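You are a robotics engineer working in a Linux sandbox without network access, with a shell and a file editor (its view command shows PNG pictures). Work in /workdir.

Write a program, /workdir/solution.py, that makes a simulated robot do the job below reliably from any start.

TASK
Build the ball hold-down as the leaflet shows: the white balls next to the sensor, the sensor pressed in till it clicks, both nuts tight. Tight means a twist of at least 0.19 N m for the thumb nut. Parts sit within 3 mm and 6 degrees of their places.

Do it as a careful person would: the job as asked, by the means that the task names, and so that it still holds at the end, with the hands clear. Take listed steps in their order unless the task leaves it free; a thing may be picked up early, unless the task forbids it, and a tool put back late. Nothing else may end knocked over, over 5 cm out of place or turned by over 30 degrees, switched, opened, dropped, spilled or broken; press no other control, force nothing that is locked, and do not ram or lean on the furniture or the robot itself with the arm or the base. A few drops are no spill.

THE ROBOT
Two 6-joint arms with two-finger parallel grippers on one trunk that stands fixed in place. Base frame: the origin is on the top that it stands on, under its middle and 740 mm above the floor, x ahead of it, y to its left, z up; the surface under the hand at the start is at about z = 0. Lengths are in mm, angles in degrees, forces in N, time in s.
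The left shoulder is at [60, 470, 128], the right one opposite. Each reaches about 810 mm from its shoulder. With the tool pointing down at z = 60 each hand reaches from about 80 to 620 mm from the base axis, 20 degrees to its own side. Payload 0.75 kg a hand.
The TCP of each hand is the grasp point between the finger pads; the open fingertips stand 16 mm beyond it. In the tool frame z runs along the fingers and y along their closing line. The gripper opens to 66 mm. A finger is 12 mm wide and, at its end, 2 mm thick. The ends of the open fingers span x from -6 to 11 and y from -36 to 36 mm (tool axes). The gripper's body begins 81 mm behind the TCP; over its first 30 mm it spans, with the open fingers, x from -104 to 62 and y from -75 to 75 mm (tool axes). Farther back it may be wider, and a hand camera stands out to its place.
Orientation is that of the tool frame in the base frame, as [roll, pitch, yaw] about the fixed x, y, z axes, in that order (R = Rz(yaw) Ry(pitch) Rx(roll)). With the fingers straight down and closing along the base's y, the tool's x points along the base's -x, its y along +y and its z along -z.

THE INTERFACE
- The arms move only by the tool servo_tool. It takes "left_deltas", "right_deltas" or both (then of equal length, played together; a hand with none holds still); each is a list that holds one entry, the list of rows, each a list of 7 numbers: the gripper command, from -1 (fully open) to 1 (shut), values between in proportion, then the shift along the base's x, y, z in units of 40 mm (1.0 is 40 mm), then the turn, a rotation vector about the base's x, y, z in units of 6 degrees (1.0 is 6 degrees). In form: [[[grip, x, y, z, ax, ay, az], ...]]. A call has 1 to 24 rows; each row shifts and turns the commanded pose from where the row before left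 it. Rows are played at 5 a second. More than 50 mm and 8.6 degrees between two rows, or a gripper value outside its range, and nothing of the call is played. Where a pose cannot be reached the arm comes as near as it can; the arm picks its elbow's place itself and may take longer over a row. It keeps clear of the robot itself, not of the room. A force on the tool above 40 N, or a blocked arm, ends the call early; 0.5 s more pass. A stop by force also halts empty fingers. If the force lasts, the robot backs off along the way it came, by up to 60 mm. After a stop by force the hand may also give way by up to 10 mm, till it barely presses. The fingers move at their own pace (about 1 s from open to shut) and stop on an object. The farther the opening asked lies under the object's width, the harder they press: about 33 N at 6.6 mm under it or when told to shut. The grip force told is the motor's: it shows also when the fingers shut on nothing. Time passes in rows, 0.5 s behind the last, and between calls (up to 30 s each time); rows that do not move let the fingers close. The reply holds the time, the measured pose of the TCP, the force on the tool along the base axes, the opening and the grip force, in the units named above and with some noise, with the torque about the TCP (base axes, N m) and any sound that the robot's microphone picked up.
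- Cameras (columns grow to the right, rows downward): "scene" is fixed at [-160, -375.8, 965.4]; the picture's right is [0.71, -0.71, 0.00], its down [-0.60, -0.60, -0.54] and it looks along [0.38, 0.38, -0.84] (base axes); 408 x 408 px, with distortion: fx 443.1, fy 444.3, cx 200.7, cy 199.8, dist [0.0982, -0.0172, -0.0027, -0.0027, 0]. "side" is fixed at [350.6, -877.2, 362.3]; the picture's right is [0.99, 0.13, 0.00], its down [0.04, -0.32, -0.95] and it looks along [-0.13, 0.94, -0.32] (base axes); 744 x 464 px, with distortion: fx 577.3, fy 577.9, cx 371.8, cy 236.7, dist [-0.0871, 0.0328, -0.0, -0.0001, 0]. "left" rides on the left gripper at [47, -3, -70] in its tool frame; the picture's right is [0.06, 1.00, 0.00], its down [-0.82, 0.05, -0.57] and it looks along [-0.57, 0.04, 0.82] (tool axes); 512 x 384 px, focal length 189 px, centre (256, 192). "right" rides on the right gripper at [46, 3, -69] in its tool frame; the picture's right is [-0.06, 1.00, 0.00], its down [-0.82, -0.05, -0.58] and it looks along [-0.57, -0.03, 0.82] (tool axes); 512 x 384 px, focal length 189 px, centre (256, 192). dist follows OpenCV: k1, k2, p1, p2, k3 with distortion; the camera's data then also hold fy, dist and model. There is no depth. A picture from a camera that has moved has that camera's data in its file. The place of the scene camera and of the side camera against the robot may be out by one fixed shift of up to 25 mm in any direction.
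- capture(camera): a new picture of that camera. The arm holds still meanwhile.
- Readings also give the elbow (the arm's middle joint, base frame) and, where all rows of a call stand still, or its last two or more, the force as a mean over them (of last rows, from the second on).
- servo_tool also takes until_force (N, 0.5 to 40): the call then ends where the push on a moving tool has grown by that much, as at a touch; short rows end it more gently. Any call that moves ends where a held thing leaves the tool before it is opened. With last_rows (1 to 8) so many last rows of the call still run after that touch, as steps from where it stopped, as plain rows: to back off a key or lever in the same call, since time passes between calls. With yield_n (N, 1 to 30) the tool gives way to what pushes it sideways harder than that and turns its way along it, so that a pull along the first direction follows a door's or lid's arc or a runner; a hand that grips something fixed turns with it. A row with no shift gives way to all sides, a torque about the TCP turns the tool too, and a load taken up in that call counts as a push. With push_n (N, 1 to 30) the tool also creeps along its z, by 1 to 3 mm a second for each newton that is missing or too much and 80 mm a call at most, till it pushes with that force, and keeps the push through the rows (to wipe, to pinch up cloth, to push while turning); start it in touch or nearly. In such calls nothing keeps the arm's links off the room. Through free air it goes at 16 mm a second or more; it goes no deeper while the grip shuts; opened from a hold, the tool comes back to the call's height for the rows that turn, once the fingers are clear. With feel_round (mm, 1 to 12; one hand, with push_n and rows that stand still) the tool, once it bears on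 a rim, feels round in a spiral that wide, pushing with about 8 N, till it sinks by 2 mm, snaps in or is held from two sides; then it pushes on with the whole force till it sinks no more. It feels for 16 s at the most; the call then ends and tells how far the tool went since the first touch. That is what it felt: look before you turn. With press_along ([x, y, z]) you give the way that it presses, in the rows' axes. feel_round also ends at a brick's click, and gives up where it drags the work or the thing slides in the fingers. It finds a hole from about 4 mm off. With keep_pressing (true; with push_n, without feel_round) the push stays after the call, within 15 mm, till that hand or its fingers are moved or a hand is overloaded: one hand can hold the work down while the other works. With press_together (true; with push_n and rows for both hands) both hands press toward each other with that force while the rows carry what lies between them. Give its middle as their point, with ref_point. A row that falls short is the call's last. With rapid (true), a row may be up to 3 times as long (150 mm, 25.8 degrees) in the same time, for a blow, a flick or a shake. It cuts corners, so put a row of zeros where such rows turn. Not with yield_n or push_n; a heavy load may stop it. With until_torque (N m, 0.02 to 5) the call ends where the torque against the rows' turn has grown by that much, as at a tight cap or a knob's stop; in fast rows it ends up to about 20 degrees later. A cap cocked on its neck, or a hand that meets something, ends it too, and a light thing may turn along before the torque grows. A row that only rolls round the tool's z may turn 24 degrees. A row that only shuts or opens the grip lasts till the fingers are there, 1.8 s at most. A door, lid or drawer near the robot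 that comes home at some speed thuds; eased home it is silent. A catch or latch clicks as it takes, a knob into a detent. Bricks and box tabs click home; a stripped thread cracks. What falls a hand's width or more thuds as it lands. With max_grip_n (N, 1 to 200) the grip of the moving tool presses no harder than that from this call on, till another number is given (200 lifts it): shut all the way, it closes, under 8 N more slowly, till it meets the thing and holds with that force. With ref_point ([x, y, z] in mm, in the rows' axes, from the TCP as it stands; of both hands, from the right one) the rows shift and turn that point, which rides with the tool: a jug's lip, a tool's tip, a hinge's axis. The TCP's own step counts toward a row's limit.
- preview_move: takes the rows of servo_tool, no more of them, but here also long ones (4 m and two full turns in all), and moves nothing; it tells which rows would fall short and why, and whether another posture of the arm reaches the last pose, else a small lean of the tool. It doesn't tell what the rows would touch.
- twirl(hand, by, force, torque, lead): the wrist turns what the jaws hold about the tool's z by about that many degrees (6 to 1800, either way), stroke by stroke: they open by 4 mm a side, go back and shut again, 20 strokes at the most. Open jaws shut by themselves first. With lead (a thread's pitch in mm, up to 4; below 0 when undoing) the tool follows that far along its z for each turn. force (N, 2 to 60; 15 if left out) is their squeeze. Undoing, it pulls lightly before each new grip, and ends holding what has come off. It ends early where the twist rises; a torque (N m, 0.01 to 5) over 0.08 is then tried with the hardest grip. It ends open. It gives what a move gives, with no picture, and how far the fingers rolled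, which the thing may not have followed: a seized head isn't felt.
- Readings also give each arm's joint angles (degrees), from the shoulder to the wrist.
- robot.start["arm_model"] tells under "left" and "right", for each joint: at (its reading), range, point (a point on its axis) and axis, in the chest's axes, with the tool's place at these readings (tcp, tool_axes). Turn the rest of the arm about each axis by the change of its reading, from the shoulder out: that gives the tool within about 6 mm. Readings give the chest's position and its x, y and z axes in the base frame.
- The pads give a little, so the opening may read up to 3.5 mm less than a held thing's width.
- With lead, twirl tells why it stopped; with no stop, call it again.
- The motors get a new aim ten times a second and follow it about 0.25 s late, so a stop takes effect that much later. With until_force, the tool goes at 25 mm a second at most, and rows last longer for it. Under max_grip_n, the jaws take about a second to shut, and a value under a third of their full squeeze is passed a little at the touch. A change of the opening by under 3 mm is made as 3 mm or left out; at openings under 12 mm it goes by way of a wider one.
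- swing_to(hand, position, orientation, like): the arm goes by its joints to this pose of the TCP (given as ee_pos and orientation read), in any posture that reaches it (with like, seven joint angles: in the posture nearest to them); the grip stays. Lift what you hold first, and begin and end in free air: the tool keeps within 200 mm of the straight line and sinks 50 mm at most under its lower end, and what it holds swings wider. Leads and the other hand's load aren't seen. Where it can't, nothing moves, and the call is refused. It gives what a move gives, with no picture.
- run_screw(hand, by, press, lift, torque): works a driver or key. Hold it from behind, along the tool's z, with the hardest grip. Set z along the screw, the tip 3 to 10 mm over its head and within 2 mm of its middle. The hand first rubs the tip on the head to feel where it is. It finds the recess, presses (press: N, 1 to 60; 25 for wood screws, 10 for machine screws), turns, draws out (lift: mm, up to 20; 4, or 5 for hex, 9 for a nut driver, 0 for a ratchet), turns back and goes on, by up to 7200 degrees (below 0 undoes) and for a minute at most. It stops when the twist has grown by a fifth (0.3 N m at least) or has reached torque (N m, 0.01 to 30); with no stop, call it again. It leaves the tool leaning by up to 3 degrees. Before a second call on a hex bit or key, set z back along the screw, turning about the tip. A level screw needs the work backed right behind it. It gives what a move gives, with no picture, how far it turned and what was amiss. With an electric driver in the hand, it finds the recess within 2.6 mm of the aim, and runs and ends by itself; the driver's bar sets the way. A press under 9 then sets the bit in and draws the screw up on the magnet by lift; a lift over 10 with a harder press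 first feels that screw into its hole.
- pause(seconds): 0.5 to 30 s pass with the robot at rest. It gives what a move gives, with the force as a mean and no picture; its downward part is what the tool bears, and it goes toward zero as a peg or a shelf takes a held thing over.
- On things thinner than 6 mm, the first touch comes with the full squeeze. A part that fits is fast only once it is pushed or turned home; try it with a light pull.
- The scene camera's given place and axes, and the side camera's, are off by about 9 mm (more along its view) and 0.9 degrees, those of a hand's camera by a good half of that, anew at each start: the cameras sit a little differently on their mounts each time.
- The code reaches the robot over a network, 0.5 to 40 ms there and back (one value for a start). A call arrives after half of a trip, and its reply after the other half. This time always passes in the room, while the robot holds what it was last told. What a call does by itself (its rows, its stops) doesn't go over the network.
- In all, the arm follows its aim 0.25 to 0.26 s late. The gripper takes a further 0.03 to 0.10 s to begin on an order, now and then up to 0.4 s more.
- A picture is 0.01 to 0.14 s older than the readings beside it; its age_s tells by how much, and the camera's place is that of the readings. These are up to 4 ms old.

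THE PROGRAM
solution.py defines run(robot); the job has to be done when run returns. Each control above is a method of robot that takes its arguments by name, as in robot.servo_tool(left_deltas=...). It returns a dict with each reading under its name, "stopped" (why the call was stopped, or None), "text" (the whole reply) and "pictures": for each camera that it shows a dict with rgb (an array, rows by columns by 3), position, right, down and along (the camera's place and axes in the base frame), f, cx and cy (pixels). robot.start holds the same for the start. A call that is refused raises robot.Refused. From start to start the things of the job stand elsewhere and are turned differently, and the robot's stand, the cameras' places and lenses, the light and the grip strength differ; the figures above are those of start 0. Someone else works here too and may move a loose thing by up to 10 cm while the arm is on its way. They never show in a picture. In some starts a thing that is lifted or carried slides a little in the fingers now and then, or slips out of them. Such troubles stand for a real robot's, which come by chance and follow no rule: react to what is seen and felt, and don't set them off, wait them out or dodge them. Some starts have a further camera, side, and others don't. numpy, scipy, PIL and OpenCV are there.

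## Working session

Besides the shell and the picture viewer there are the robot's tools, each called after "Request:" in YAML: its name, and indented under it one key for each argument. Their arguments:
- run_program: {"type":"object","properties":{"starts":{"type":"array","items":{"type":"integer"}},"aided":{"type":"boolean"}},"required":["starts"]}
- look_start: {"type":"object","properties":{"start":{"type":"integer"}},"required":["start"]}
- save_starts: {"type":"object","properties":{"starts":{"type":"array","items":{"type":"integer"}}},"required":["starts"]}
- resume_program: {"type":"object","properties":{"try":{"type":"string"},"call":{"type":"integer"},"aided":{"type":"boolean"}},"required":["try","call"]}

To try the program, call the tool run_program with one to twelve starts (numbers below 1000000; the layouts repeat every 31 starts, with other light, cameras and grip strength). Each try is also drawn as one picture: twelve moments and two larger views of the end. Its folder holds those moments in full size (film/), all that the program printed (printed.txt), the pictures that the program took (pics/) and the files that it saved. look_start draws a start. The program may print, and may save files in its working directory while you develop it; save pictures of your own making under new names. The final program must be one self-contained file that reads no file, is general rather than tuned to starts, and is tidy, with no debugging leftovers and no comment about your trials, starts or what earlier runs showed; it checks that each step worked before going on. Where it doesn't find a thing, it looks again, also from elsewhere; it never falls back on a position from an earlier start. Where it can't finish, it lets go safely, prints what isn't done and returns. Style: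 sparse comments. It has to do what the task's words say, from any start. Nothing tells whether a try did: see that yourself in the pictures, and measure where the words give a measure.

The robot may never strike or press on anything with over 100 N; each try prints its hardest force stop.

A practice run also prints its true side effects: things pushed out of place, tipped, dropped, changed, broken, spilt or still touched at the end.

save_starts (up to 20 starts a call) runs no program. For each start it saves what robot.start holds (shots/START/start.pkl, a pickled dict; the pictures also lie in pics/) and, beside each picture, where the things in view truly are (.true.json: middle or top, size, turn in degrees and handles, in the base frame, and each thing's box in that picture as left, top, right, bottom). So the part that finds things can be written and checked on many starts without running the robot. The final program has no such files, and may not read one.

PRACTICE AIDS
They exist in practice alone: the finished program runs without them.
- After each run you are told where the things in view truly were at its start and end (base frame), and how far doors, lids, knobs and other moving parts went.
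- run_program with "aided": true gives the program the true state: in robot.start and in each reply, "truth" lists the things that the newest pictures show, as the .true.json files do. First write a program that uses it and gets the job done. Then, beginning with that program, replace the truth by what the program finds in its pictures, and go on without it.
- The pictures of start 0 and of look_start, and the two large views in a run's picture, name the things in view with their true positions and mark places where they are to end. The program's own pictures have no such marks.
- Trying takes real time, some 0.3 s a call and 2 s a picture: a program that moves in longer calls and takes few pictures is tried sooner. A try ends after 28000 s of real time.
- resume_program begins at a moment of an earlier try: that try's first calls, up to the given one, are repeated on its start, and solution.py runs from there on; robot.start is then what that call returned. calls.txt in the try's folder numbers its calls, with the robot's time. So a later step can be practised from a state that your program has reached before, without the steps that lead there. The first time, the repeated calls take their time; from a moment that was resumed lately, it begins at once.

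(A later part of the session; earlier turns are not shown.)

```bash
cd /workdir; cat src/m5_plan.py src/m6_setup.py
```

```text
# ---------------------------------------------------------------- keeping clear

LEAFLET_HALF_WIDTH, LEAFLET_SLOPE = 225., .3
TABLE = grid((-40, 580), (-560, 560), TRAY_TOP, CHART_STEP)
FAR_CORNER = grid((520, 720), (430, 520), 0, CHART_STEP)
BOX_MIDDLE, BOX_HALF, BOX_TOP = 470., 125., 90.


def gripper_cloud(opening):
    points = []
    for depth in (0, 6, 13, 22, 32, 44, 58, 76):
        for y in np.linspace(opening / 2, opening / 2 + 2.5 + .5 * depth, 2 if depth < 30 else 4):
            for x in np.linspace(-4 - .17 * depth, 9 + .2 * depth, 2 if depth < 13 else 3):
                points += [[x, y, FINGERTIP - depth], [x, -y, FINGERTIP - depth]]
    camera = lattice([40, 62], [-22, 0, 22], [-80, -62])
    body = lattice(np.linspace(-104, 62, 7), np.linspace(-75, 75, 7), [-81])
    back = lattice(np.linspace(-120, 62, 6), [-70, -25, 25, 70], [-120, -155])
    back = back[(abs(back[:, 1]) > 50) | (back[:, 0] < -100) | (back[:, 0] > 50)]
    return np.vstack([points, camera, body, back, ring(45, -215, 8)])


def post_distance(X, xy, radius, top):
    return np.hypot(np.maximum(norm(X[..., :2] - xy[:2]) - radius, 0), np.maximum(X[..., 2] - top, 0))


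def block_distance(X, frame, half_length, half_width, top):
    flat = np.maximum(abs(frame.local(X)[..., :2]) - [half_length, half_width], 0)
    return np.hypot(norm(flat), np.maximum(X[..., 2] - top, 0))


def trunk_distance(X):
    lean = np.clip(X[..., 2] - 130, 0, None) * .3
    pole = np.hypot(X[..., 0] + lean, X[..., 1]) - 24
    posts = (0, 53, 46), (0, 42, 112), (470, 80, 150), (-470, 80, 150)
    return np.min([pole] + [post_distance(X, np.array([60 * (y != 0), y]), r, top) for y, r, top in posts], axis=0)


def leaflet_distance(X, leaflet):
    x, y, z = np.moveaxis(leaflet.local(X), -1, 0)
    gaps = np.stack([(LEAFLET_SLOPE * z - x) * .95, abs(y) - LEAFLET_HALF_WIDTH, z - 380], -1)
    return np.where((gaps > 0).any(-1), norm(np.maximum(gaps, 0)), gaps.max(-1))


class Room:
    """What stands on the table, as far as it is known."""

    def __init__(self):
        self.leaflet = Frame(np.array([400., 0., 0.]), 0.)
        self.carrier = None
        self.tray = None
        self.box_fronts = {1: 520., -1: 520.}
        self.brown = np.zeros(TABLE.shape[:2], np.float32)
        self.things = []
        self.fitted = []

    def distance(self, X, ignore=()):
        """The least distance from each set of points (the last axis but one) to anything."""
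        flat = X.reshape(-1, 3)
        d = np.minimum(trunk_distance(flat), leaflet_distance(flat, self.leaflet))
        for side, front in self.box_fronts.items():
            box = Frame(np.array([front + BOX_HALF, side * BOX_MIDDLE, 0]))
            d = np.minimum(d, block_distance(flat, box, BOX_HALF, BOX_HALF, BOX_TOP))
        low = flat[:, 2] < 110
        near = flat[low]
        if len(near):
            gaps = [d[low]] + [near[:, 2] * (20 if "table" in ignore else 1)]
            posts = [post for thing in self.things if thing not in ignore for post in thing.posts()]
            if self.carrier and "plate" not in ignore:
                gaps.append(block_distance(near, self.carrier, 106, 53, PLATE_TOP))
                gaps.append(block_distance(near, Frame(self.carrier.world(SOCKET), self.carrier.yaw), 19, 17, PLATE_TOP))
            if self.carrier and "studs" not in ignore:
                posts += [(stud, r, top) for stud in self.carrier.world(STUDS) for r, top in ((8, 39), (3, STUD_TOP))]
            if "fitted" not in ignore:
                posts += [post for thing in self.fitted for post in thing.placed(self.carrier).posts()]
            if self.tray and "tray" not in ignore:
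                gaps.append(block_distance(near, self.tray, *TRAY, TRAY_TOP))
            lower, upper = near.min(0)[:2] - 60, near.max(0)[:2] + 60
            gaps += [post_distance(near, *post) for post in posts if ((post[0][:2] > lower) & (post[0][:2] < upper)).all()]
            d[low] = np.min(gaps, axis=0)
        return d.reshape(X.shape[:-1]).min(-1)

    def clearance(self, arm, q, cloud, ignore=()):
        """How near the arm comes to anything. What is ignored is so only for the fingertips."""
        p, R = arm.fk(q)
        X = p[..., None, :] + cloud @ flip(R)
        wrist = p - arm.hand * R[..., 2]
        elbow = arm.shoulder + arm.upper * (turn(2, q[..., 0]) @ turn(1, q[..., 1] + arm.crank))[..., 2]
        forearm = wrist[..., None, :] + np.linspace(0, .6, 5)[:, None] * (elbow - wrist)[..., None, :]
        tips = cloud[:, 2] > -30
        return np.minimum(np.minimum(self.distance(X[..., tips, :], ignore), self.distance(X[..., ~tips, :]) - 3),
                          self.distance(forearm) - 40)

    def route(self, arm, goal, cloud, margin=22.):
        """A path through the joints' space that lifts or draws in as much as it needs to."""
        t = np.linspace(0, 1, 33)[:, None]
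        ends = self.clearance(arm, np.array([arm.q, goal]), cloud)
        wanted = np.minimum(margin, np.minimum(ends[0] - 2 + 100 * t[:, 0], ends[1] - 2 + 100 * (1 - t[:, 0])))
        best = -np.inf, None
        for shoulder, elbow in ((0, 0), (-5, 0), (-10, 0), (-18, 5), (-25, 25), (-32, 15), (-40, 45), (-15, -10)):
            bump = np.clip(np.minimum(t, 1 - t) * 4, 0, 1)
            progress = np.clip((t - .12) / .76, 0, 1) if shoulder else t
            lift = np.array([0, shoulder, elbow, 0, -(shoulder + elbow) / 2, 0]) * DEG
            path = arm.meant + progress * (goal - arm.meant) + np.sin(bump * np.pi / 2) * lift
            span = np.sort([arm.q, goal], axis=0)
            path = np.clip(path, np.minimum(arm.limits[:, 0] + arm.offset, span[0]),
                           np.maximum(arm.limits[:, 1] + arm.offset, span[1]))
            shortfall = (self.clearance(arm, path, cloud) - wanted).min()
            if shortfall > best[0]:
                best = shortfall, path
            if shortfall >= 0:
                break
        if best[0] < 6 - margin:
            raise Trouble("no clear way for the %s arm" % arm.name)
        return best[1]

    def open_table(self, view, with_carrier=False):
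        """A test for the places where this view can show loose parts."""
        def usable(X):
            C, local = self.leaflet.local(view.C), self.leaflet.local(X)
            ahead, behind = LEAFLET_SLOPE * C[2] - C[0], local[..., 0] - LEAFLET_SLOPE * local[..., 2] + 8
            share = ahead / np.maximum(ahead + behind, 1)
            screened = (behind > 0) & (abs(C[1] + share * (local[..., 1] - C[1])) < LEAFLET_HALF_WIDTH)
            covered = np.zeros(X.shape[:-1], bool)
            for z in () if with_carrier else (0, PLATE_TOP):
                x, y, _ = np.moveaxis(self.carrier.local(view.C + (X - view.C) * (view.C[2] - z) / (view.C[2] - X[..., 2:])), -1, 0)
                covered |= ((abs(x) < 112) & (abs(y) < 59)) | ((abs(x - 128) < 23) & (abs(y) < 23))
            bases = np.min([norm(X[..., :2] - [60, y]) - 75 for y in (-470, 470)] + [norm(X[..., :2]) - 58], axis=0)
            on_table = (X[..., 0] > -110) & (X[..., 0] < 680) & (abs(X[..., 1]) < 640)
            return on_table & ~screened & ~covered & (bases > 0)
        return usable

    def follow_carrier(self, view, held=None, reach=25.):
        """The carrier as this picture shows it, or None if it is not within reach of where it was."""
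        seen = reach <= 25 and locate_carrier(view, self.carrier, self.fitted, held, .62)
        if not seen:
            rough = spot_plate(view)[1]
            frames = [Frame(frame.world([shift, 0, 0]), frame.yaw) for shift in range(-56, 57, 14)
                      for frame in ([self.carrier, rough.facing(self.carrier.yaw)] if rough else [self.carrier])]
            fits = [locate_carrier(view, frame, self.fitted, held, .45) for frame in frames
                    if norm(frame.origin - self.carrier.origin) < reach]
            seen = max(filter(None, fits), key=lambda fit: fit.score, default=None)
        if seen:
            self.carrier = Frame(at(seen.p, PLATE_TOP), seen.yaw)
        return seen

    def forget(self, thing):
        self.things = [other for other in self.things if other is not thing]

    def others(self, thing=None):
        return [other for other in self.things if other is not thing] + [part.placed(self.carrier) for part in self.fitted]

    def on_tray(self, p):
        return bool(self.tray) and bool((abs(self.tray.local(p)[:2]) < TRAY).all())

    def follow_tray(self, view):
        (top, seen), (foot, _) = view.chart(view.warm, TABLE), view.chart(view.warm, TABLE * [1, 1, 0])
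        seen &= self.open_table(view)(TABLE) & (view.slant(TABLE) < 1.3)
        change = .6 * seen * ((np.minimum(top, foot) > .2) - self.brown)
        self.brown += change
        if abs(change).sum() > 40:
            score, frame = best_match(self.brown, TABLE, tray_pattern, np.arange(0, 180, 3) * DEG)
            self.tray = Frame(at(frame.origin, 0), frame.yaw) if score > .2 else None

    def follow_boxes(self, view):
        """The table's far corners count as taken up by boxes, from where the bare table is seen to end."""
        for side in self.box_fronts:
            X = FAR_CORNER * [1, side, 1]
            (light, seen), (warm, _) = view.chart(view.light, X), view.chart(view.warm, X)
            seen &= view.slant(X) < 2.2
            bare = (seen & (abs(warm) < .12) & (light < 1.3)).sum(1) > .7 * np.maximum(seen.sum(1), X.shape[1] / 2)
            self.box_fronts[side] = max(self.box_fronts[side], X[0, 0, 0] + CHART_STEP * (np.cumprod(bare).sum() - 2))

    def update(self, view):
        """Brings the loose parts in line with a picture."""
        usable = self.open_table(view)
        self.follow_tray(view)
        self.follow_boxes(view)
        plain_things = [thing for thing in self.things if not (thing.stray or thing.doubtful)]
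        found = detect(view, usable, plain_things, self.tray)

        def plain(X):
            return view.sees(X) & (view.slant(X) < 1.1) & usable(X)

        def apart(a, b):
            return norm(view.ground(view.project(b.p), a.p[2]) - a.p)

        for known in plain_things:
            match = min((thing for thing in found if thing.kind == known.kind), key=lambda thing: apart(known, thing), default=None)
            if match and apart(known, match) < 18:
                found.remove(match)
                known.trust = min(known.trust + 1, 3)
                if match.seen_from < 1.3 * known.seen_from or apart(known, match) > 8:
                    known.p, known.R, known.seen_from = match.p, match.R, match.seen_from
            elif plain(known.p + ring(20)).all():
                known.trust -= 1
                if known.trust <= 0:
                    self.things.remove(known)
        odd = [thing for thing in self.things if thing.stray or thing.doubtful]
        self.things += [thing for thing in found if all(apart(other, thing) > 20 for other in odd)]

    def suspect(self, view, kind):
        """Notes what might be parts of this kind that lie in an odd way or place."""
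        for p in blots(view, kind, self.open_table(view, True), self.others()):
            raised = view.ground(view.project(p), PLATE_TOP + 12)
            p = raised if (abs(self.carrier.local(raised)[:2]) < [106, 53]).all() else p
            thing = find_stray([view], kind, p, self.others())
            if thing:
                self.things.append(replace(thing, p=view.ground(view.project(thing.p), p[2]), doubtful=True))

    def admit(self, thing):
        """Enters a stray in place of what was thought to be there. Near the table's or the tray's top, it rests on that."""
        height, level = rest_height(thing.kind, thing.lean), TRAY_TOP * self.on_tray(thing.p)
        thing.p = at(thing.p, level + height) if thing.p[2] - height < level + 9 else thing.p
        self.things = [other for other in self.things if norm((other.p - thing.p)[:2]) > 14] + [thing]

# ---------------------------------------------------------------- getting to know the place

SEARCH_SPOTS = lattice([80, 240, 400, 560], np.linspace(-475, 475, 6), [0])


class Bench:
    """The two arms and what they have seen."""

    def __init__(self, robot):
        self.arms = [Arm(robot, "left"), Arm(robot, "right")]
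        self.room = Room()
        self.busy = None

    def home(self, arm):
        p = np.array([270., 450 * arm.side, 260.])
        return arm.ik(p, attitude(-arm.side * np.pi / 2))

    def travel(self, arm, goal, load=None):
        if self.busy not in (None, arm):
            self.travel(self.busy, self.home(self.busy))
        self.busy = arm
        cloud = gripper_cloud(arm.opening)
        cloud = cloud if load is None else np.vstack([cloud, load])
        for _ in range(3):
            if arm.follow(arm.paced(self.room.route(arm, goal, cloud))):
                return
            if load is not None:
                break
        raise Trouble("the %s arm was stopped on its way" % arm.name)

    def lift(self, arm, height):
        p, R = arm.pose()
        for share in (1., .6, .3):
            if arm.allowed(arm.ik(p + share * height * UP, R)):
                return arm.line(p + share * height * UP, R)

    def look_from(self, arm, q):
        self.travel(arm, q)
        return arm.capture()

    def survey(self, arm, x):
        views = []
        for y in (450, 310, 170, 40):
            q = arm.ik(np.array([x, y * arm.side, 260.]), attitude(-arm.side * np.pi / 2))
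            if arm.allowed(q):
                views.append(self.look_from(arm, q))
        return views

    def viewpoints(self, arm, target, distances):
        """Joint angles with which the hand's camera has the target in plain view."""
        yaw, tilt, side, distance = lattice(np.arange(-90, 91, 30), [-15, 5, 25], [-18, 0, 18], distances).T
        R = attitude(arm.bearing(target) + yaw * DEG, tilt * DEG, side * DEG)
        offset = arm.mount[0] + distance[:, None] * [-.12, 0, 1]
        q = arm.ik(target - np.einsum("nij,nj->ni", R, offset), R)
        q = q[arm.allowed(q)]
        return q[self.room.clearance(arm, q, gripper_cloud(OPEN)) > 45] if len(q) else q

    def varied_views(self, arm, target, count):
        q, chosen = self.viewpoints(arm, target, [200, 290]), []
        while len(chosen) < min(count, len(q)):
            spread = norm((q[:, None] - np.array(chosen or [q.mean(0)])) * [1, 2, 1.5, 1.5, 1.5, .6])
            chosen.append(q[spread.min(1).argmax()])
        return [self.look_from(arm, q) for q in sorted(chosen, key=lambda q: q[5] * arm.side)]

    def overlook(self, target, distance, roll=0.):
        """A picture of the target from as straight above as may be; failing that, from where the hand is."""
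        choices = []
        for arm in self.arms:
            for q in self.viewpoints(arm, target, [distance]):
                tilt = np.arccos(-arm.fk(q)[1][2, 2])
                choices.append((tilt + .15 * abs(q[5] - roll) + .25 * (arm is not self.busy), arm, q))
        if not choices:
            return self.busy.capture()
        _, arm, q = min(choices, key=lambda choice: choice[0])
        arm.opening = OPEN
        return self.look_from(arm, q)

    def find_carrier_again(self):
        """Gives a picture of the carrier from above."""
        for distance, roll in ((220., 0.), (220., .5), (290., 1.), (290., -1.), (220., -.5)):
            before = self.room.carrier.origin
            view = self.overlook(before, distance, roll)
            if self.room.follow_carrier(view, reach=160.) and norm(self.room.carrier.origin - before) < 20:
                return view
        raise Trouble("the carrier is not in sight")

    def get_bearings(self, x):
        """Looks over the table and calibrates both arms on the carrier. Gives the pictures, if they agree."""
        left, right = self.arms
        self.travel(left, self.home(left))
        views = self.survey(right, x) + self.survey(left, x)
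        score, carrier = max(map(spot_plate, views), key=lambda found: found[0])
        if score < .1:
            return None
        self.room.carrier = carrier
        foot = max(self.room.leaflet.origin[0], carrier.world(rectangle(106, 53))[:, 0].max() + 20)
        self.room.leaflet = Frame(np.array([foot, 0., 0.]))
        for arm in self.arms:
            views += self.varied_views(arm, carrier.origin, 7)
        frames = [spot_plate(view)[1] for view in views]
        sightings = [frame and plate_sighting(view, frame.facing(carrier.yaw)) for view, frame in zip(views, frames)]
        sightings = [sighting for sighting in sightings if sighting]
        if min(sum(sighting[0].arm is arm for sighting in sightings) for arm in self.arms) < 3:
            return None
        corrections, self.room.carrier, misfit = calibrate(self.arms, sightings, carrier)
        log("cal", len(misfit), np.percentile(misfit, [50, 85, 100]))  #dev
        if np.percentile(misfit, 85) > 3:
            return None
        for arm, correction in zip(self.arms, corrections):
            arm.recalibrate(correction)
        return views

    def set_up(self):
        views = self.get_bearings(270.) or self.get_bearings(230.) or self.get_bearings(290.)
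        if not views:
            raise Trouble("the carrier is not seen well enough")
        for view in views:
            view.place()
        self.room.carrier = toward_bracket(self.room.carrier, views)
        self.room.leaflet = spot_leaflet(views, self.room.carrier) or self.room.leaflet
        for view in views:
            self.room.follow_tray(view)
        for view in views:
            self.room.update(view)
```

```bash
cd /workdir; cat src/m7_handle.py
```

```text
# ---------------------------------------------------------------- picking up and putting down

YAWS = np.arange(-180, 180, 10) * DEG
BOTH_WAYS = np.array([0, np.pi])
STEEP_TILTS = np.array([-45, -40, -35, -20, 0, 20, 40, 45, 50, 55]) * DEG
HOVER = 50.
TIPS_BELOW = {"cup": 5.5, "steel": 6., "white": 6., "nut": 3., "sensor": 5., "cover": 8.}


@dataclass
class Goal:
    """Where a part's origin is to go, and the yaws and the lean that it is to have there."""
    p: np.ndarray
    ignore: tuple
    yaws: np.ndarray = None
    tilts: tuple = (0, 10, 20, 30, -12, -22, -32)
    lean: float = 0.
    place: np.ndarray = None
    hover: float = HOVER


@dataclass
class Plan:
    cost: float
    arm: Arm = None
    thing: Thing = None
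    goal: Goal = None
    seat: np.ndarray = None
    pick: np.ndarray = None
    places: np.ndarray = None


def seat_for(kind, tilt, lean=0.):
    """Where in the tool's frame a part's origin is gripped."""
    below, sine = min(5., rest_height(kind, lean) - 2) if lean else TIPS_BELOW[kind], np.sin(tilt)
    return np.array([2.5 + 4 * sine, 0, FINGERTIP - (below - (5.5 - 4 * abs(sine)) * abs(sine)) / np.cos(tilt)])


def fan(yaws, tilts):
    return attitude(*lattice(np.atleast_1d(yaws), np.atleast_1d(tilts)).T)


def on_table(kind, spot, lean=0., yaws=None):
    return Goal(at(spot, rest_height(kind, lean)), ("table",), yaws, lean=lean)


def styles(thing, goal):
    """Ways to carry a part to a goal: its seat in the hand, the attitudes for picking, those for placing."""
    kind = thing.kind
    if kind in BALLS:
        tilts = np.array([0, 15, 30, 42, -15]) * DEG
        yield seat_for(kind, 0.), fan(YAWS[::2], tilts), fan(YAWS[::2], tilts)
    elif thing.upright and not goal.lean:
        for tilt in np.array(goal.tilts) * DEG:
            picks = thing.yaw + BOTH_WAYS if kind == "cover" else YAWS
            yield seat_for(kind, tilt), fan(picks, tilt), fan(YAWS if goal.yaws is None else goal.yaws, tilt)
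    else:
        spins = thing.R @ turn(2, YAWS) @ thing.R.T
        for way, tilt in lattice(BOTH_WAYS, STEEP_TILTS):
            after = tilt - np.cos(way) * (thing.lean - goal.lean)
            if -51 * DEG < after < 56 * DEG:
                lower = min((tilt, thing.lean), (after, goal.lean), key=lambda end: rest_height(kind, end[1]))
                yield (seat_for(kind, *lower), spins @ attitude(thing.yaw + way, tilt),
                       fan(YAWS if goal.yaws is None else goal.yaws + way, after))


class Hands(Bench):
    """Carries parts about. held is the part in the busy arm's hand, with its pose in the tool's frame."""
    held = plan = None

    def stance(self, arm, p, attitudes, seat, opening, ignore, hover=HOVER):
        """The cost and the attitude of the best way to have the seat at p."""
        heights = np.array([hover, 12, 0])[:, None, None] * arm.way_up(p, attitudes)
        q = arm.ik(p - attitudes @ seat + heights, np.broadcast_to(attitudes, (3,) + attitudes.shape))
        possible = arm.allowed(q).all(0)
        if not possible.any():
            return np.inf, None
        q, attitudes = q[:, possible], attitudes[possible]
        clear = self.room.clearance(arm, q, gripper_cloud(opening), ignore).min(0)
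        tilt = np.arccos(np.clip(-attitudes[:, 2, 2], -1, 1)) / DEG
        stretch = np.maximum(50 - (q[1, :, 2] - arm.crank) / DEG, 0)
        cost = .15 * tilt + 30 / np.maximum(clear, .1) + .4 * stretch + 2 * abs(q[2, :, 3]) + .6 * abs(q[2, :, 5]) ** 2
        cost += sum(10 * (abs(q[2] - bad).max(-1) < 15 * DEG) for bad in arm.mishaps)
        for i in np.argsort(cost):
            if clear[i] >= 1 and not arm.meets_itself(q[:, i]):
                return cost[i], attitudes[i]
        return np.inf, None

    def pick_stance(self, arm, thing, attitudes, seat):
        """Also gives how wide to open the fingers."""
        ignore = (thing, "table", "tray") if thing.kind in BALLS and thing.p[2] > 18 else (thing, "table")
        for spare, risk in ((13, 0), (7, 30)):
            cost, R = self.stance(arm, thing.p, attitudes, seat, WIDTH[thing.kind] + spare, ignore)
            if R is not None:
                break
        return cost + risk, R, WIDTH[thing.kind] + spare

    def place_stance(self, arm, kind, goal, attitudes, seat):
        return self.stance(arm, goal.p, attitudes, seat, WIDTH[kind] + 7, goal.ignore, goal.hover)

    def best_plan(self, things, goals, arms=None):
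        best, known = Plan(np.inf), {}
        for arm, thing in product(arms or self.arms, things):
            for i, goal in enumerate(goals):
                for j, (seat, picks, places) in enumerate(styles(thing, goal)):
                    key = arm, i, j, (thing.kind == "cover" or not thing.upright) and thing
                    if key not in known:
                        known[key] = self.place_stance(arm, thing.kind, goal, places, seat)[0]
                    cost = known[key] + 2 * (arm is not self.busy) + 3 * (thing.trust < 2)
                    if cost < best.cost:
                        key = arm, thing, j
                        if key not in known:
                            known[key] = self.pick_stance(arm, thing, picks, seat)
                        if cost + known[key][0] < best.cost:
                            best = Plan(cost + known[key][0], arm, thing, goal, seat, known[key][1], places)
        return best

    def check_hold(self):
        if not self.busy.holds(self.held.kind):
            raise Trouble("the %s is not in the hand" % NAMES[self.held.kind])

    def inspect_hold(self, view):
        """Measures how the part sits between the fingers."""
        p, R = view.tool
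        held = Thing(self.held.kind, p + R @ self.held.p, R @ self.held.R)
        end_on = held.kind == "cup" and (view.C - held.p) @ held.R[:, 2] > np.cos(21 * DEG) * norm(view.C - held.p)

        def refit(slide, pivot, play):
            start = Thing(held.kind, held.p + slide * R[:, 2], exp_rot(pivot * DEG * R[:, 1]) @ held.R)
            return fit_thing(view, start, lambda x: (start.p + R @ x[:3], exp_rot(R @ x[3:]) @ start.R),
                             [2.5, 1, 1.5, .004, play, .01], (10, 6, 3, 2, 1.5))

        thing, fit = refit(0, 0, .004 if end_on else .08)
        mark("hand", x=fit.x, support=fit.support, held=vars(self.held))  #dev
        if fit.support < .65:
            thing, fit = max((refit(*start, .08) for start in product((0, 6), (0, -20, 20, -40, 40))),
                             key=lambda found: found[0].score)
            log("refit", fit.support, (thing.p - held.p) @ R, np.arccos(thing.R[2, 2]) / DEG, truths(held.kind))  #dev
        if fit.support < .6:
            raise Trouble("the %s is not seen between the fingers" % NAMES[held.kind])
        self.held = Thing(held.kind, (thing.p - p) @ R, R.T @ thing.R)
        if thing.R[2, 2] < np.cos(18 * DEG):
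            raise Trouble("the %s has turned between the fingers" % NAMES[held.kind])
        if held.kind == "nut" and self.held.p[2] > FINGERTIP + 1:
            raise Trouble("the nut hangs by its edge")

    def righted(self, R, share=1.):
        """The attitude near R in which the held part stands straight, or that share of the way there."""
        axis = R @ self.held.R[:, 2]
        return R @ turn(1, share * np.arctan2((np.cross(axis, UP) * R[..., 1]).sum(-1), axis[..., 2]))

    def sight(self, arm, q, thing):
        """A close picture of a loose part, and the part as that shows it."""
        expected = thing.p
        view = self.look_from(arm, q)
        self.room.update(view)
        if thing.stray:
            close = fit_stray([Patch(view, thing.kind, thing.p, self.room.others(thing))], thing, True)[0]
            alike = True
        else:
            close = fit_standing(view, thing, (8, 5, 3, 2, 1.5), 4.)[0]
            alike = looks_like(view, close) and not (thing.kind == "nut" and collar_shows(view, close))
        mark("close", kind=thing.kind, upright=thing.upright, p=close.p, was=thing.p, support=close.score)  #dev
        if close.score > .5 and alike and norm((close.p - expected)[:2]) < 20:
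            return view, close
        if norm(thing.p - expected) < 5:
            self.room.forget(thing)
            self.room.things += [replace(thing, doubtful=True)] * (thing.kind in DRUMS)
        raise Trouble("the %s is not where it was seen" % NAMES[thing.kind])

    def pinpoint(self, arm, q, thing):
        """Measures a part from q. A ball, on the table or the tray, takes two pictures to tell which."""
        rolled = [q + np.eye(6)[5] * angle for angle in (-1.1, 1.1) if thing.kind in BALLS]
        rolled = [r for r in rolled if arm.allowed(r) and self.room.clearance(arm, r, gripper_cloud(OPEN)) > 12
                  and not arm.meets_itself([r])]
        sights = [self.sight(arm, pose, thing) for pose in sorted(rolled, key=lambda r: abs(r[5] - arm.q[5]))[:1] + [q]]

        def doubt(z):
            spots = [view.ground(view.project(close.p), z) for view, close in sights]
            return norm(spots[0] - spots[-1]) + .2 * abs(z - sights[-1][1].p[2])

        low = rest_height(thing.kind, thing.lean)
        view, close = sights[-1]
        mark("level", kind=thing.kind, doubts=[doubt(low), doubt(ON_TRAY)], count=len(sights))  #dev
        if thing.kind in BALLS:
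            level = min(low, ON_TRAY, key=doubt)
        elif thing.stray:
            level = np.clip(close.p[2], thing.p[2] - 1, thing.p[2] + 1.5)
        else:
            level = low + TRAY_TOP * self.room.on_tray(view.ground(view.project(close.p), low + TRAY_TOP))
        thing.p, thing.R = view.ground(view.project(close.p), level), close.R

    def examine(self, thing):
        """Finds out how a doubtful part lies, from three sides that have a free line of sight."""
        choices = {arm: self.viewpoints(arm, thing.p, [170]) for arm in self.arms}
        if max(map(len, choices.values())) < 3:
            choices = {arm: self.viewpoints(arm, thing.p, [230, 290]) for arm in self.arms}
        arm = max(self.arms, key=lambda arm: len(choices[arm]) * (1 + (arm is self.busy)))
        q, chosen, arm.opening = choices[arm], [], OPEN
        found = None
        if len(q):
            p, R = arm.fk(q)
            ways = p + R @ arm.mount[0] - thing.p
            ways /= norm(ways)[:, None]
            free = self.room.distance(thing.p + np.arange(15, 90, 10)[:, None] * ways[:, None], (thing, "table"))
            for _ in range(3):
                spread = norm(ways[:, None] - (ways[chosen] if chosen else ways.mean(0))).min(1)
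                chosen.append(np.argmax(spread * np.clip(free / 10, .2, 1)))
            views = [self.look_from(arm, q[i]) for i in sorted(chosen, key=lambda i: q[i, 5])]
            found = find_stray(views, thing.kind, thing.p, self.room.others(thing))
        self.room.forget(thing)
        if found:
            self.room.admit(found)
        log("examined", thing.kind, thing.p, found and (found.p, round(found.lean / DEG), round(found.yaw / DEG)), truths(thing.kind))  #dev

    def clear_doubts(self, kind):
        for thing in list(self.room.things):
            if thing.kind == kind and thing.doubtful and thing in self.room.things:
                self.examine(thing)

    def pick(self, plan):
        """Looks at the part from above, then takes it. Gives False if what it sees calls for a new plan."""
        arm, thing, R, name = plan.arm, plan.thing, plan.pick, NAMES[plan.thing.kind]
        arm.opening, planned = OPEN, replace(thing)
        arm.mishaps.append(arm.ik(thing.p - R @ plan.seat, R))
        self.pinpoint(arm, arm.ik(thing.p - R @ plan.seat + HOVER * arm.way_up(thing.p, R), R), thing)
        turned = wrap(thing.yaw - planned.yaw)
        turned = wrap(2 * turned) / 2 if thing.kind == "cover" else turned * (not thing.upright)
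        R = turn(2, turned) @ R
        cost, _, opening = self.pick_stance(arm, thing, R[None], plan.seat)
        if abs(turned) > 25 * DEG or thing.upright != planned.upright or not np.isfinite(cost):
            return False
        p, up, arm.opening = thing.p - R @ plan.seat, arm.way_up(thing.p, R), opening
        arm.reach(p + (max(top for *_, top in thing.posts()) - thing.p[2] + 12) * up, R, 3.)
        thing.doubtful = thing.stray
        if not arm.reach(p, R, 1.8):
            raise Trouble("the fingers did not get down to the %s" % name)
        there, axes = arm.pose()
        arm.grip(0.)
        if not arm.holds(thing.kind):
            arm.grip(opening)
            raise Trouble("the fingers missed the %s" % name)
        arm.mishaps.pop()
        self.room.forget(thing)
        self.held, self.plan = Thing(thing.kind, (thing.p - there) @ axes * [1, 0, 1], axes.T @ thing.R), plan
        arm.line(p + HOVER * up, R)
        self.check_hold()
        return True

    def carry(self, plan):
        """Brings the held part over its goal, and gives the tool's attitude for it."""
        arm, held = plan.arm, self.held
        cost, R = self.place_stance(arm, held.kind, plan.goal, plan.places, held.p)
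        if not np.isfinite(cost):
            raise Trouble("there is no room to put the %s down" % NAMES[held.kind])
        self.travel(arm, arm.ik(plan.goal.p - R @ held.p + plan.goal.hover * UP, R), held.world(BULK[held.kind]))
        self.check_hold()
        return R

    def let_go(self, spare=7., lift=HOVER):
        self.busy.grip(max(self.busy.width, WIDTH[self.held.kind]) + spare)
        self.held = None
        self.lift(self.busy, lift)

    def set_down(self, plan):
        arm, R = plan.arm, self.carry(plan)
        p = plan.goal.p - R @ self.held.p
        arm.reach(p + 9 * UP, R, 3.)
        arm.line(p - 4 * UP, R, 5., touching=True)
        thing = Thing(self.held.kind, plan.goal.p, R @ self.held.R, trust=2)
        thing.R = leaning(thing.yaw, plan.goal.lean)
        thing.doubtful = not (thing.upright or (thing.kind == "sensor" and plan.goal.lean == LYING))
        self.let_go(14.)
        self.room.things.append(thing)

    def empty_hand(self):
        """Raises the busy hand, and stands what it still holds on a free spot of the table."""
        arm, plan = self.busy, self.plan
        self.lift(arm, max(0., 100 - arm.pose()[0][2]))
        if self.held:
            arm.grip(0.)
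        if self.held and arm.holds(self.held.kind):
            kind = self.held.kind
            shares = [0.] if plan.goal.lean or kind in BALLS else [1., .6, .3, 0.]
            for share, spot in product(shares, self.free_spots(kind, arm.pose()[0])):
                goal, places = on_table(kind, spot, plan.goal.lean), self.righted(plan.places, share)
                if np.isfinite(self.place_stance(arm, kind, goal, places, self.held.p)[0]):
                    return self.set_down(replace(plan, goal=goal, places=places))
            raise Trouble("there is no free spot for the %s" % NAMES[kind])
        self.held = None
        arm.grip(OPEN)

    def free_spots(self, kind, near, ignore=None):
        """Places with room for a part, the roomiest and nearest first."""
        X = lattice(np.arange(110, 471, 30), np.arange(-420, 421, 30), [HEIGHT[kind]])
        X = X[[not any(arm.near_base(p) for arm in self.arms) for p in X]]
        room = self.room.distance(X[:, None] * [1, 1, 0] + 8 * UP, (ignore, "table"))
        wanted = 120 if kind == "cover" else 42
        cost = norm(X - near) / 60 + 300 / np.maximum(room - wanted + 12, 1)
        return X[room > wanted][np.argsort(cost[room > wanted])]

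    def staging(self, thing, goals):
        """A plan that puts a part down where, or turned so that, it can be taken to one of the goals.

        Failing that, one that turns it part of the way, or just moves it to where there is more room.
        """
        kind, best = thing.kind, Plan(np.inf)
        spots = self.free_spots(kind, (thing.p + 2 * goals[0].p) / 3 if thing.upright else thing.p, thing)
        for count, spot in enumerate(spots[:60 if thing.upright else 12]):
            for yaw in YAWS[18::3] if kind == "cover" else [0.]:
                first = self.best_plan([thing], [on_table(kind, spot, 0., yaw + BOTH_WAYS if kind == "cover" else None)])
                if first.cost < best.cost:
                    first.cost += self.best_plan([Thing(kind, spot, turn(2, yaw), trust=2)], goals).cost
                    best = min(best, first, key=lambda plan: plan.cost)
            if best.arm and count >= 5:
                break
        for lean in (LYING, INVERTED):
            if not best.arm and thing.lean > lean - 64 * DEG:
                sideways = np.array([-115, 115]) * DEG
                best = self.best_plan([thing], [on_table(kind, spot, lean, self.arms[int(spot[1] < 0)].bearing(spot) + sideways)
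                                                for spot in spots[:8]])
        return best

    def fetch(self, kind, goals):
        """Ends with a part of this kind in a hand that can take it to one of the goals. Gives that plan."""
        for _ in range(8):
            self.clear_doubts(kind)
            things = [thing for thing in self.room.things if thing.kind == kind]
            things = [thing for thing in things if thing.stray][:1] or things
            if not things:
                raise DeadEnd("no %s is in sight" % NAMES[kind])
            aims = [replace(goal, ignore=goal.ignore + (things[0],) * things[0].stray) for goal in goals]
            plan = self.best_plan([thing for thing in things if thing.upright], aims)
            if plan.arm:
                if self.pick(plan):
                    return plan
                continue
            plan = min((self.staging(thing, aims) for thing in things), key=lambda plan: plan.cost)
            if not plan.arm:
                for thing in things:
                    self.room.update(self.overlook(thing.p, 180.))
                    thing.doubtful = thing.stray
                break
            log("relay", kind, plan.arm.name, plan.thing.p, plan.goal.p, plan.goal.lean / DEG)  #dev
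            if self.pick(plan):
                self.set_down(plan)
        raise DeadEnd("the %s cannot be brought to its place" % NAMES[kind])
```

```bash
cd /workdir; cat src/m8_job.py; cat src/dev.py
```

```text
# ---------------------------------------------------------------- building the parts in

PLACES = {"cup": HOLES + 5 * UP, "steel": HOLES[:4] - 3 * UP, "white": HOLES[4:] - 3 * UP,
          "sensor": [SOCKET + 10 * UP], "cover": [29 * UP], "nut": STUDS + 32 * UP}
BALL_DROP = 20.
STUD_MOUTH = 36.5


class Fitter(Hands):
    """Takes the held part from above its place into it."""
    sensor_clicked = False

    def take_aim(self, plan, R, height):
        """Looks at the carrier and the held part from just above the goal. Gives the carrier as seen."""
        for lift in (height, height + 45):
            plan.arm.reach(self.room.carrier.world(plan.goal.place) - R @ self.held.p + lift * UP, R, 4.)
            view = plan.arm.capture()
            self.check_hold()
            carrier = self.room.follow_carrier(view, self.held)
            if carrier:
                if self.held.kind not in BALLS:
                    self.inspect_hold(view)
                return carrier
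        raise Trouble("the carrier is not where it was")

    def tip_in(self, arm, R, foot, mouth, depth):
        """Tips the held part so that one edge of its foot dips into a hole, slides it to the wall and rights it."""
        high = np.cross(R[:, 1], UP)
        high *= np.sign(high @ (mouth - arm.shoulder))
        tipped = exp_rot(np.cross(high, UP) * 8 * DEG) @ R
        start = mouth + 2.5 * high
        arm.reach(start + 6 * UP - tipped @ foot, tipped, 2.5)
        arm.aim(foot, start, 1.)
        path = [arm.meant]
        for p, axes, pace in ((start - 3 * UP, tipped, 3.), (mouth - 2.5 * high - 6 * UP, tipped, 3.),
                              (mouth - 9 * UP, R, 4.), (mouth - (depth + 2) * UP, R, 4.)):
            path += list(arm.paced(arm.straight(path[-1], p - axes @ foot, axes), pace))
        arm.follow(path[1:], touching=True)
        log("in", arm.point(foot) - mouth)  #dev
        return (mouth - arm.point(foot))[2] > .5 * depth

    def work_down(self, arm, R, foot, mouth, depth, circles=0):
        """Lowers the held part from the mouth by about depth. Where it is held up, it circles under a light push."""
        arm.reach(mouth + 3.5 * UP - R @ foot, R, 1.5)
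        arm.aim(foot, mouth, .6)
        sunk, stalls = (mouth - arm.point(foot))[2], 0
        p, R = arm.fk(arm.meant)
        mouth_meant = p + R @ foot + sunk * UP
        trail = [arm.point(foot) - mouth]  #dev
        while sunk < depth - 2.5 and stalls < circles + 2:
            level = mouth_meant - min(max(sunk, -1) + (7 if stalls == 1 else 5), depth + 4) * UP
            path = list(arm.paced(arm.straight(arm.meant, level - R @ foot, R), 3.))
            for a in np.arange(1, 17) * np.pi / 8 if stalls > 1 else []:
                radius = 1.6 * stalls * min(1, a, 6.4 - a)
                turned = turn(2, .4 * DEG * radius * np.sin(2 * a)) @ R
                path.append(arm.ik(level + radius * turn(2, a)[:, 0] - turned @ foot, turned))
            arm.follow(path, touching=True)
            self.check_hold()
            before, sunk = max(sunk, -1), (mouth - arm.point(foot))[2]
            stalls = stalls + 1 if sunk < before + 1.5 else 0
            trail.append(arm.point(foot) - mouth)  #dev
        log("down", self.held.kind, *np.array(trail) @ R * [1, 1, -1])  #dev
        return sunk >= depth - 4.5

    def fit_cup(self, plan, R):
        for _ in range(4):
            mouth = self.take_aim(plan, R, 26.).world(at(plan.goal.place, 0))
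            if self.tip_in(plan.arm, self.righted(R), self.held.world([0, 0, -17]), mouth, 12.):
                return self.let_go()
        raise Trouble("the cup does not go in")

    def fit_ball(self, plan, R):
        """Lowers the ball until the cup's rim centres it, and lets it slip from the fingers."""
        arm = plan.arm
        over = self.take_aim(plan, R, BALL_DROP + 18).world(plan.goal.place + BALL_DROP * UP)
        arm.reach(over + 4 * UP - R @ self.held.p, R, 2.)
        arm.aim(self.held.p, over, 1.)
        p, R = arm.fk(arm.meant)
        arm.line(p + (over - arm.point(self.held.p) - 2 * UP)[2] * UP, R, 3., touching=True)
        self.check_hold()
        log("drop", arm.point(self.held.p) - over)  #dev
        self.let_go(4.)

    def fit_sensor(self, plan, R):
        arm = plan.arm
        arm.clicked = False
        for _ in range(5):
            mouth = self.take_aim(plan, R, 28.).world(SOCKET)
            if self.work_down(arm, self.righted(R), self.held.world([0, 0, -28]), mouth, 14., 2):
                for push in (15, 22):
                    if not arm.clicked:
                        arm.press(push)
                        log("pressed", push, arm.point(self.held.world([0, 0, -28])) - mouth, arm.clicked)  #dev
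                self.sensor_clicked = arm.clicked
                return self.let_go(7., plan.goal.hover)
        raise Trouble("the sensor does not go in")

    def click_sensor_home(self):
        """Presses on the sensor's top with shut fingers, unless it has clicked already."""
        tips = seat_for("sensor", 0.) + TIPS_BELOW["sensor"] * UP
        for push in (20, 26, 30):
            if self.sensor_clicked:
                return
            top = self.room.carrier.world(SOCKET + 20 * UP)
            stances = {arm: self.stance(arm, top + 4 * UP, fan(YAWS, 0.), tips, 0., ("fitted",), 30.) for arm in self.arms}
            arm = min(self.arms, key=lambda arm: stances[arm][0])
            cost, R = stances[arm]
            if not np.isfinite(cost):
                break
            arm.opening, arm.clicked = OPEN, False
            carrier = self.room.follow_carrier(self.look_from(arm, arm.ik(top + 30 * UP - R @ tips, R)))
            top = carrier.world(SOCKET + 20 * UP) if carrier else top
            arm.grip(4.)
            arm.reach(top + 8 * UP - R @ tips, R)
            arm.aim(tips, top)
            arm.line(top - R @ tips, R, 4., touching=True)
            arm.press(push)
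            log("pushed", push, arm.point(tips) - top, arm.clicked)  #dev
            self.sensor_clicked = arm.clicked
            self.lift(arm, HOVER)
        if not self.sensor_clicked:
            print("not done: the sensor was not heard to click")

    def fit_cover(self, plan, R):
        for _ in range(5):
            carrier = self.take_aim(plan, R, 32.)
            yaw = Frame(carrier.p, carrier.yaw).facing(Thing("cover", None, R @ self.held.R).yaw).yaw
            R = turn(2, yaw) @ self.held.R.T
            if self.work_down(plan.arm, R, self.held.world([0, 0, -15]), carrier.world(STUD_MOUTH * UP), 20.5, 2):
                return self.let_go(12., plan.goal.hover)
        raise Trouble("the cover does not go onto the studs")

    def fit_nut(self, plan, R):
        for probe in ((0, 0), (0, 0), (1.3, 0), (-1.3, 0), (0, 1.3), (0, -1.3)):
            mouth = self.take_aim(plan, R, 18.).world(at(plan.goal.place, STUD_MOUTH)) + R @ at(probe, 0)
            if self.work_down(plan.arm, self.righted(R), self.held.world([0, 0, -7]), mouth, 10.5):
                return self.let_go(12., plan.goal.hover)
        raise Trouble("the nut does not go onto the stud")


# ---------------------------------------------------------------- the nuts

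ON_AXIS, ON_PADS = np.array([0., 0., 13.]), np.array([2.5, 0., 12.5])
NUT_OPENING = 36.
SEATED_NUT, LOOSE_NUT = PLATE_TOP + 26, PLATE_TOP + 32.5
ROLL_FRICTION = .04
FREE, SNUG, TIGHT, AMPLY_TIGHT = .075, .09, .22, .26


class Screwer(Fitter):
    """Turns a nut down stroke by stroke with the wrist. Twists are in N m."""

    def above(self, arm, p, roll):
        return np.r_[arm.ik(p + ON_AXIS, attitude(0.))[:5], roll]

    def sweep(self, arm, p):
        """The first and the last roll of the longest stroke that this arm has room for round a nut at p."""
        rolls = np.arange(-150, 151, 10) * DEG
        poses = np.array([self.above(arm, p, roll) for roll in rolls])
        clear = self.room.clearance(arm, poses, gripper_cloud(NUT_OPENING), ("plate", "studs", "fitted")) > 5
        clear &= arm.allowed(poses) & arm.allowed(self.above(arm, p + 24 * UP, 0.))
        runs = [run for run in np.split(rolls, np.flatnonzero(np.diff(clear)) + 1) if clear[rolls == run[0]]]
        run = max(runs, key=len, default=[0.])
        return run[0], run[-1]

    def grasp_nut(self, arm, nut, seat):
        """Centres the open fingers on a nut on its stud and shuts them. Keeps the nut's place up to date."""
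        for _ in range(3):
            view = arm.capture()
            self.room.follow_carrier(view)
            seen, fit = fit_standing(view, nut, (12, 8, 5, 3, 2, 1.5), 2.5)
            if fit.support < .45:
                raise Trouble("the nut is not seen on its stud")
            nut.p = view.ground(view.project(seen.p), np.clip(.6 * nut.p[2] + .4 * seen.p[2], SEATED_NUT, LOOSE_NUT))
            R = arm.fk(self.above(arm, nut.p, arm.meant[5]))[1]
            error = arm.point(seat) - nut.p
            if norm(error[:2]) > 3 or abs(error[2]) > 1.7 or arm.pose()[1][2, 2] > -np.cos(1.6 * DEG):
                arm.reach(nut.p - R @ seat, R, 1.7, 12.)
            if norm(error) < 8 and abs(arm.point(seat) - nut.p)[2] < 3:
                break
        arm.aim(seat, nut.p)
        arm.grip(0.)
        if not arm.holds("nut"):
            raise Trouble("the fingers miss the nut")

    def run_down(self, arm, last):
        """Turns the nut until the stroke ends. Tells whether it went freely all the way."""
        start, width, eased = arm.pose()[0], arm.width, arm.meant[5] + 6 * DEG
        for roll in np.linspace(eased, last, 2 + int((last - eased) / (76 * DEG))):
            free = arm.roll(roll, 8., holding=True, **({} if roll == eased else {"until_torque": .07}))
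            if not free or arm.twist > FREE + ROLL_FRICTION or width - arm.width > 1 or norm(arm.pose()[0] - start) > 5.5:
                return False
        return True

    def draw_up(self, arm):
        """Turns the nut on in small steps, until the fingers have slipped over a ridge. Gives the twist that it took."""
        twists, best, start = [0.], 0., arm.pose()[0]
        while len(twists) < (13 if best > SNUG else 6) and norm(arm.pose()[0] - start) < 4 and arm.holds("nut"):
            arm.roll(arm.meant[5] + 3 * DEG, holding=True)
            twists.append(arm.twist - ROLL_FRICTION)
            best = max(best, np.mean(twists[-2:]))
            if best > TIGHT and np.mean(twists[-2:]) < best - .07:
                break
        log("twists", *("%.2f" % t for t in twists[1:]), "best %.3f" % best, truths("nut"))  #dev
        return best

    def make_tight(self, arm, nut, roll):
        """Draws the nut up with fresh grips. Gives the greatest twist that it took."""
        best = 0.
        for count in range(6):
            arm.roll(roll + 7 * count * DEG)
            self.grasp_nut(arm, nut, ON_PADS)
            best = max(best, self.draw_up(arm))
            arm.grip(NUT_OPENING)
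            if best < SNUG or best > AMPLY_TIGHT or (best > TIGHT and count >= 2):
                break
        return best

    def screw_down(self, part):
        """Gives the twist that the nut took in the end."""
        nut = part.placed(self.room.carrier)
        sweeps = {arm: self.sweep(arm, at(nut.p, SEATED_NUT)) for arm in self.arms}
        arm = max(self.arms, key=lambda arm: np.ptp(sweeps[arm]) - norm(nut.p - arm.shoulder) / 300)
        first, last = sweeps[arm]
        if last - first < 75 * DEG:
            raise Trouble("there is no room to turn the nut")
        arm.opening = NUT_OPENING
        self.travel(arm, self.above(arm, nut.p + 24 * UP, first))
        nut = part.placed(self.room.carrier) if self.room.follow_carrier(arm.capture()) else nut
        for _ in range(4 + int(20 * np.pi / (last - first))):
            self.grasp_nut(arm, nut, ON_AXIS)
            free = self.run_down(arm, last)
            log("stroke", arm.name, "%.0f..%.0f z %.1f" % (first / DEG, arm.q[5] / DEG, nut.p[2]), arm.point(ON_AXIS) - nut.p, "T %.2f" % arm.twist, arm.width, truths("carrier"))  #dev
            nut.p[2] -= (arm.q[5] - first) / (2 * np.pi)
            part.p[2] = nut.p[2] - PLATE_TOP
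            arm.grip(NUT_OPENING)
            twist = 0. if free else self.make_tight(arm, nut, np.clip(arm.meant[5] - 30 * DEG, first, last - 72 * DEG))
            if twist > SNUG:
                self.lift(arm, HOVER)
                if nut.p[2] > SEATED_NUT + 3.5:
                    raise Trouble("the nut sticks above its seat")
                return twist
            arm.roll(first)
        raise Trouble("the nut does not come down to its seat")


# ---------------------------------------------------------------- the job

class Job(Screwer):
    def vacant(self, kind):
        taken = [thing.p for thing in self.room.fitted if thing.kind == kind]
        return [place for place in PLACES[kind] if all(norm((p - place)[:2]) > 1 for p in taken)]

    def lacking(self, kind):
        return sum(thing.kind == kind for thing in self.room.things) < len(self.vacant(kind))

    def confirm(self, view, kind, place):
        """Counts a part as built in if the picture shows it in its place."""
        part = Thing(kind, np.array(place), np.eye(3))
        self.room.fitted.append(part)
        carrier = self.room.follow_carrier(view)
        seen = carrier and sits_there(view, Thing(kind, carrier.world(place), carrier.R))
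        if not (seen or (kind == "sensor" and self.sensor_clicked)):
            self.room.fitted.remove(part)
        return part in self.room.fitted

    def take_stock(self, kind, near, roll):
        """Finds the carrier and the parts of this kind again, beginning near a point."""
        views = [self.overlook(at(near, 0), 240., roll)]
        self.room.update(views[0])
        views.append(self.find_carrier_again())
        for place in self.vacant(kind):
            self.confirm(views[1], kind, place)
        self.room.update(views[1])
        self.clear_doubts(kind)
        spots = sorted(SEARCH_SPOTS, key=lambda spot: norm(spot - near))
        while self.lacking(kind) and spots:
            if not views:
                views.append(self.overlook(spots.pop(0), 240., roll))
                self.room.update(views[0])
            view = views.pop()
            if kind in DRUMS and self.lacking(kind):
                self.room.suspect(view, kind)
                self.clear_doubts(kind)

    def goals(self, kind):
        wishes = {"cup": dict(ignore=("plate",), tilts=(0, 10, 20, 30, -12, -22, -32)),
                  "sensor": dict(ignore=("plate",), hover=33., tilts=(0, 10, 20, -12)),
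                  "cover": dict(ignore=("plate", "fitted"), hover=35., yaws=self.room.carrier.yaw + BOTH_WAYS),
                  "nut": dict(ignore=("plate", "studs"), hover=24., tilts=(0, 10, 20, -12, -22))}.get(kind, dict(ignore=("plate", "fitted")))
        rise = BALL_DROP * UP * (kind in BALLS)
        return [Goal(self.room.carrier.world(place + rise), place=place, **wishes) for place in self.vacant(kind)]

    def fill(self, kind):
        """Builds in all parts of a kind."""
        install = {"cup": self.fit_cup, "sensor": self.fit_sensor, "cover": self.fit_cover,
                   "nut": self.fit_nut}.get(kind, self.fit_ball)
        upset, rolls = self.lacking(kind), [0., 1.3, -1.3]
        for _ in range(len(PLACES[kind]) + 10):
            try:
                if upset:
                    near = self.busy.pose()[0]
                    self.empty_hand()
                    self.take_stock(kind, near, rolls[0])
                if self.vacant(kind):
                    plan = self.fetch(kind, self.goals(kind))
                    mark("fetched", kind=kind, arm=plan.arm.name, place=plan.goal.place, state=dump_state(self))  #dev
                    install(plan, self.carry(plan))
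                    if not self.confirm(plan.arm.capture(), kind, plan.goal.place):
                        raise Trouble("the %s is not seen in its place" % NAMES[kind])
                if not self.vacant(kind):
                    return
                upset = False
            except Trouble as trouble:
                print(trouble)
                log("TROUBLE", trouble, self.busy.name, self.busy.pose()[0], self.busy.width, self.busy.reply["stopped"])  #dev
                mark("trouble", text=str(trouble), state=dump_state(self))  #dev
                upset, rolls = True, rolls[isinstance(trouble, DeadEnd):]
                if not rolls:
                    break
        raise Trouble("gave up on the %s" % NAMES[kind])

    def tighten(self, nut):
        for _ in range(4):
            try:
                if self.screw_down(nut) > TIGHT:
                    return True
            except Trouble as trouble:
                print(trouble)
                log("TROUBLE", trouble, self.busy.name, self.busy.pose()[0], self.busy.width, self.busy.reply["stopped"])  #dev
                self.busy.grip(NUT_OPENING)
                self.lift(self.busy, HOVER)
                self.find_carrier_again()
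        return False

    def tighten_nuts(self):
        if not all([self.tighten(thing) for thing in self.room.fitted[::-1] if thing.kind == "nut"]):
            raise Trouble("a nut did not take the full twist")

    def steps(self):
        return [("finding the carrier", self.set_up),
                ("the cups", partial(self.fill, "cup")),
                ("the steel balls", partial(self.fill, "steel")),
                ("the white balls", partial(self.fill, "white")),
                ("the sensor", partial(self.fill, "sensor")),
                ("pressing the sensor home", self.click_sensor_home),
                ("the cover", partial(self.fill, "cover")),
                ("the nuts", partial(self.fill, "nut")),
                ("tightening the nuts", self.tighten_nuts)]

    def stand_clear(self):
        self.empty_hand()
        for arm in sorted(self.arms, key=lambda arm: arm is not self.busy):
            self.travel(arm, self.home(arm))


def run(robot):
    job = Job(robot)
    steps = job.steps()
    try:
        while steps:
            steps[0][1]()
            mark("state", kind=steps[0][0], state=dump_state(job))  #dev
            log(steps[0][0], truths("carrier"))  #dev
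            steps.pop(0)
    except (Trouble, robot.Refused) as trouble:
        print(trouble)
    try:
        job.stand_clear()
    except (Trouble, robot.Refused) as trouble:
        print("not done: standing clear,", trouble)
    print("not done: " + ", ".join(name for name, _ in steps) if steps else "all steps gone through")

# ================================================================ dev harness
import pickle as _pk, time as _time, traceback as _tb
np.set_printoptions(suppress=True, linewidth=200, precision=1)
def _pack(r):
    r = dict(r); r.pop('text', None) if len(r.get('text', '')) < 0 else None
    r['pictures'] = {k: {**p, 'rgb': cv2.imencode('.png', p['rgb'])[1]} for k, p in (r.get('pictures') or {}).items()}
    return r
class Proxy:
    def __init__(s, robot):
        global mark; mark = s.mark
        s._r = robot; s.start = robot.start; s.Refused = robot.Refused; s.log = [('start', {}, _pack(robot.start))]; s.n = globals().get("CALL0", 0); s.truth = robot.start.get('truth')
    def __getattr__(s, name):
        if name.startswith('_'): raise AttributeError(name)
        def call(**k):
            r = getattr(s._r, name)(**k); s.n += 1; s.log.append((name, k, _pack(r)))
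            if r.get('truth'): s.truth = r['truth']
            return r
        return call
    def mark(s, tag, **k): s.log.append(('mark', dict(tag=tag, n=s.n, **k), {}))
    def save(s): _pk.dump(s.log, open('log.pkl', 'wb'))
def dump_state(b):
    th = lambda t: dict(vars(t)); fr = lambda f: (f.origin, f.yaw)
    return _pk.loads(_pk.dumps(dict(arms=[{k: v for k, v in vars(a).items() if k not in ('robot', 'reply')} for a in b.arms], busy=b.busy and b.busy.name, held=b.held and th(b.held),
        leaflet=fr(b.room.leaflet), carrier=fr(b.room.carrier), tray=b.room.tray and fr(b.room.tray), brown=b.room.brown, boxes=b.room.box_fronts, things=[th(t) for t in b.room.things], fitted=[th(t) for t in b.room.fitted])))
def load_state(robot, s):
    b = Job.__new__(Job); b.arms = []; b.room = Room()
    for d in s['arms']:
        a = Arm.__new__(Arm); a.mishaps = []; vars(a).update(d); a.robot = robot; b.arms.append(a)
    b.busy = {a.name: a for a in b.arms}.get(s['busy']); b.held = s['held'] and Thing(**s['held'])
    b.room.leaflet = Frame(*s['leaflet']); b.room.carrier = Frame(*s['carrier']); b.room.tray = Frame(*s['tray']) if 'brown' in s and s['tray'] else None; b.room.brown = s.get('brown', b.room.brown); b.room.box_fronts = s.get('boxes', b.room.box_fronts)
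    b.room.things = [Thing(**t) for t in s['things']]; b.room.fitted = [Thing(**t) for t in s['fitted']]
    return b
def short(r): return {k: (np.round(v, 2).tolist() if not isinstance(v, (str, type(None))) else v) for k, v in r.items() if k not in ('pictures', 'truth', 'text') and not any(w in k for w in ('joint', 'elbow', 'chest', 'ee_pos', 'orient'))}
def said(r): return ' | '.join(l for l in r['text'].split('\n') if not l.startswith(('left_', 'right_', 'chest', 'clock')))[:400]
def tr(robot, *names): print('  truth', [(t['name'], t['centre'], t['yaw'], t['tilt']) for t in robot.truth or [] if any(n in t['name'] for n in names)])
def log(*a): print(' ', ROBOT.n, *a, file=open('log.txt', 'a'))
def truths(name): return ' '.join('[%d %d %d y%d t%d]' % (*t['centre'], t['yaw'], t['tilt']) for t in ROBOT.truth or [] if name in t['name'])
_run = run
def run(robot):
    global ROBOT, Job
    ROBOT = Proxy(robot)
    if 'STATE' in globals():
        job = load_state(ROBOT, STATE); job.sensor_clicked = True; rest = job.steps()[FIRST_STEP:]; job.steps = lambda: rest; Job = lambda robot: job
    try: _run(ROBOT)
    except Exception: _tb.print_exc()
    finally: ROBOT.save()
```

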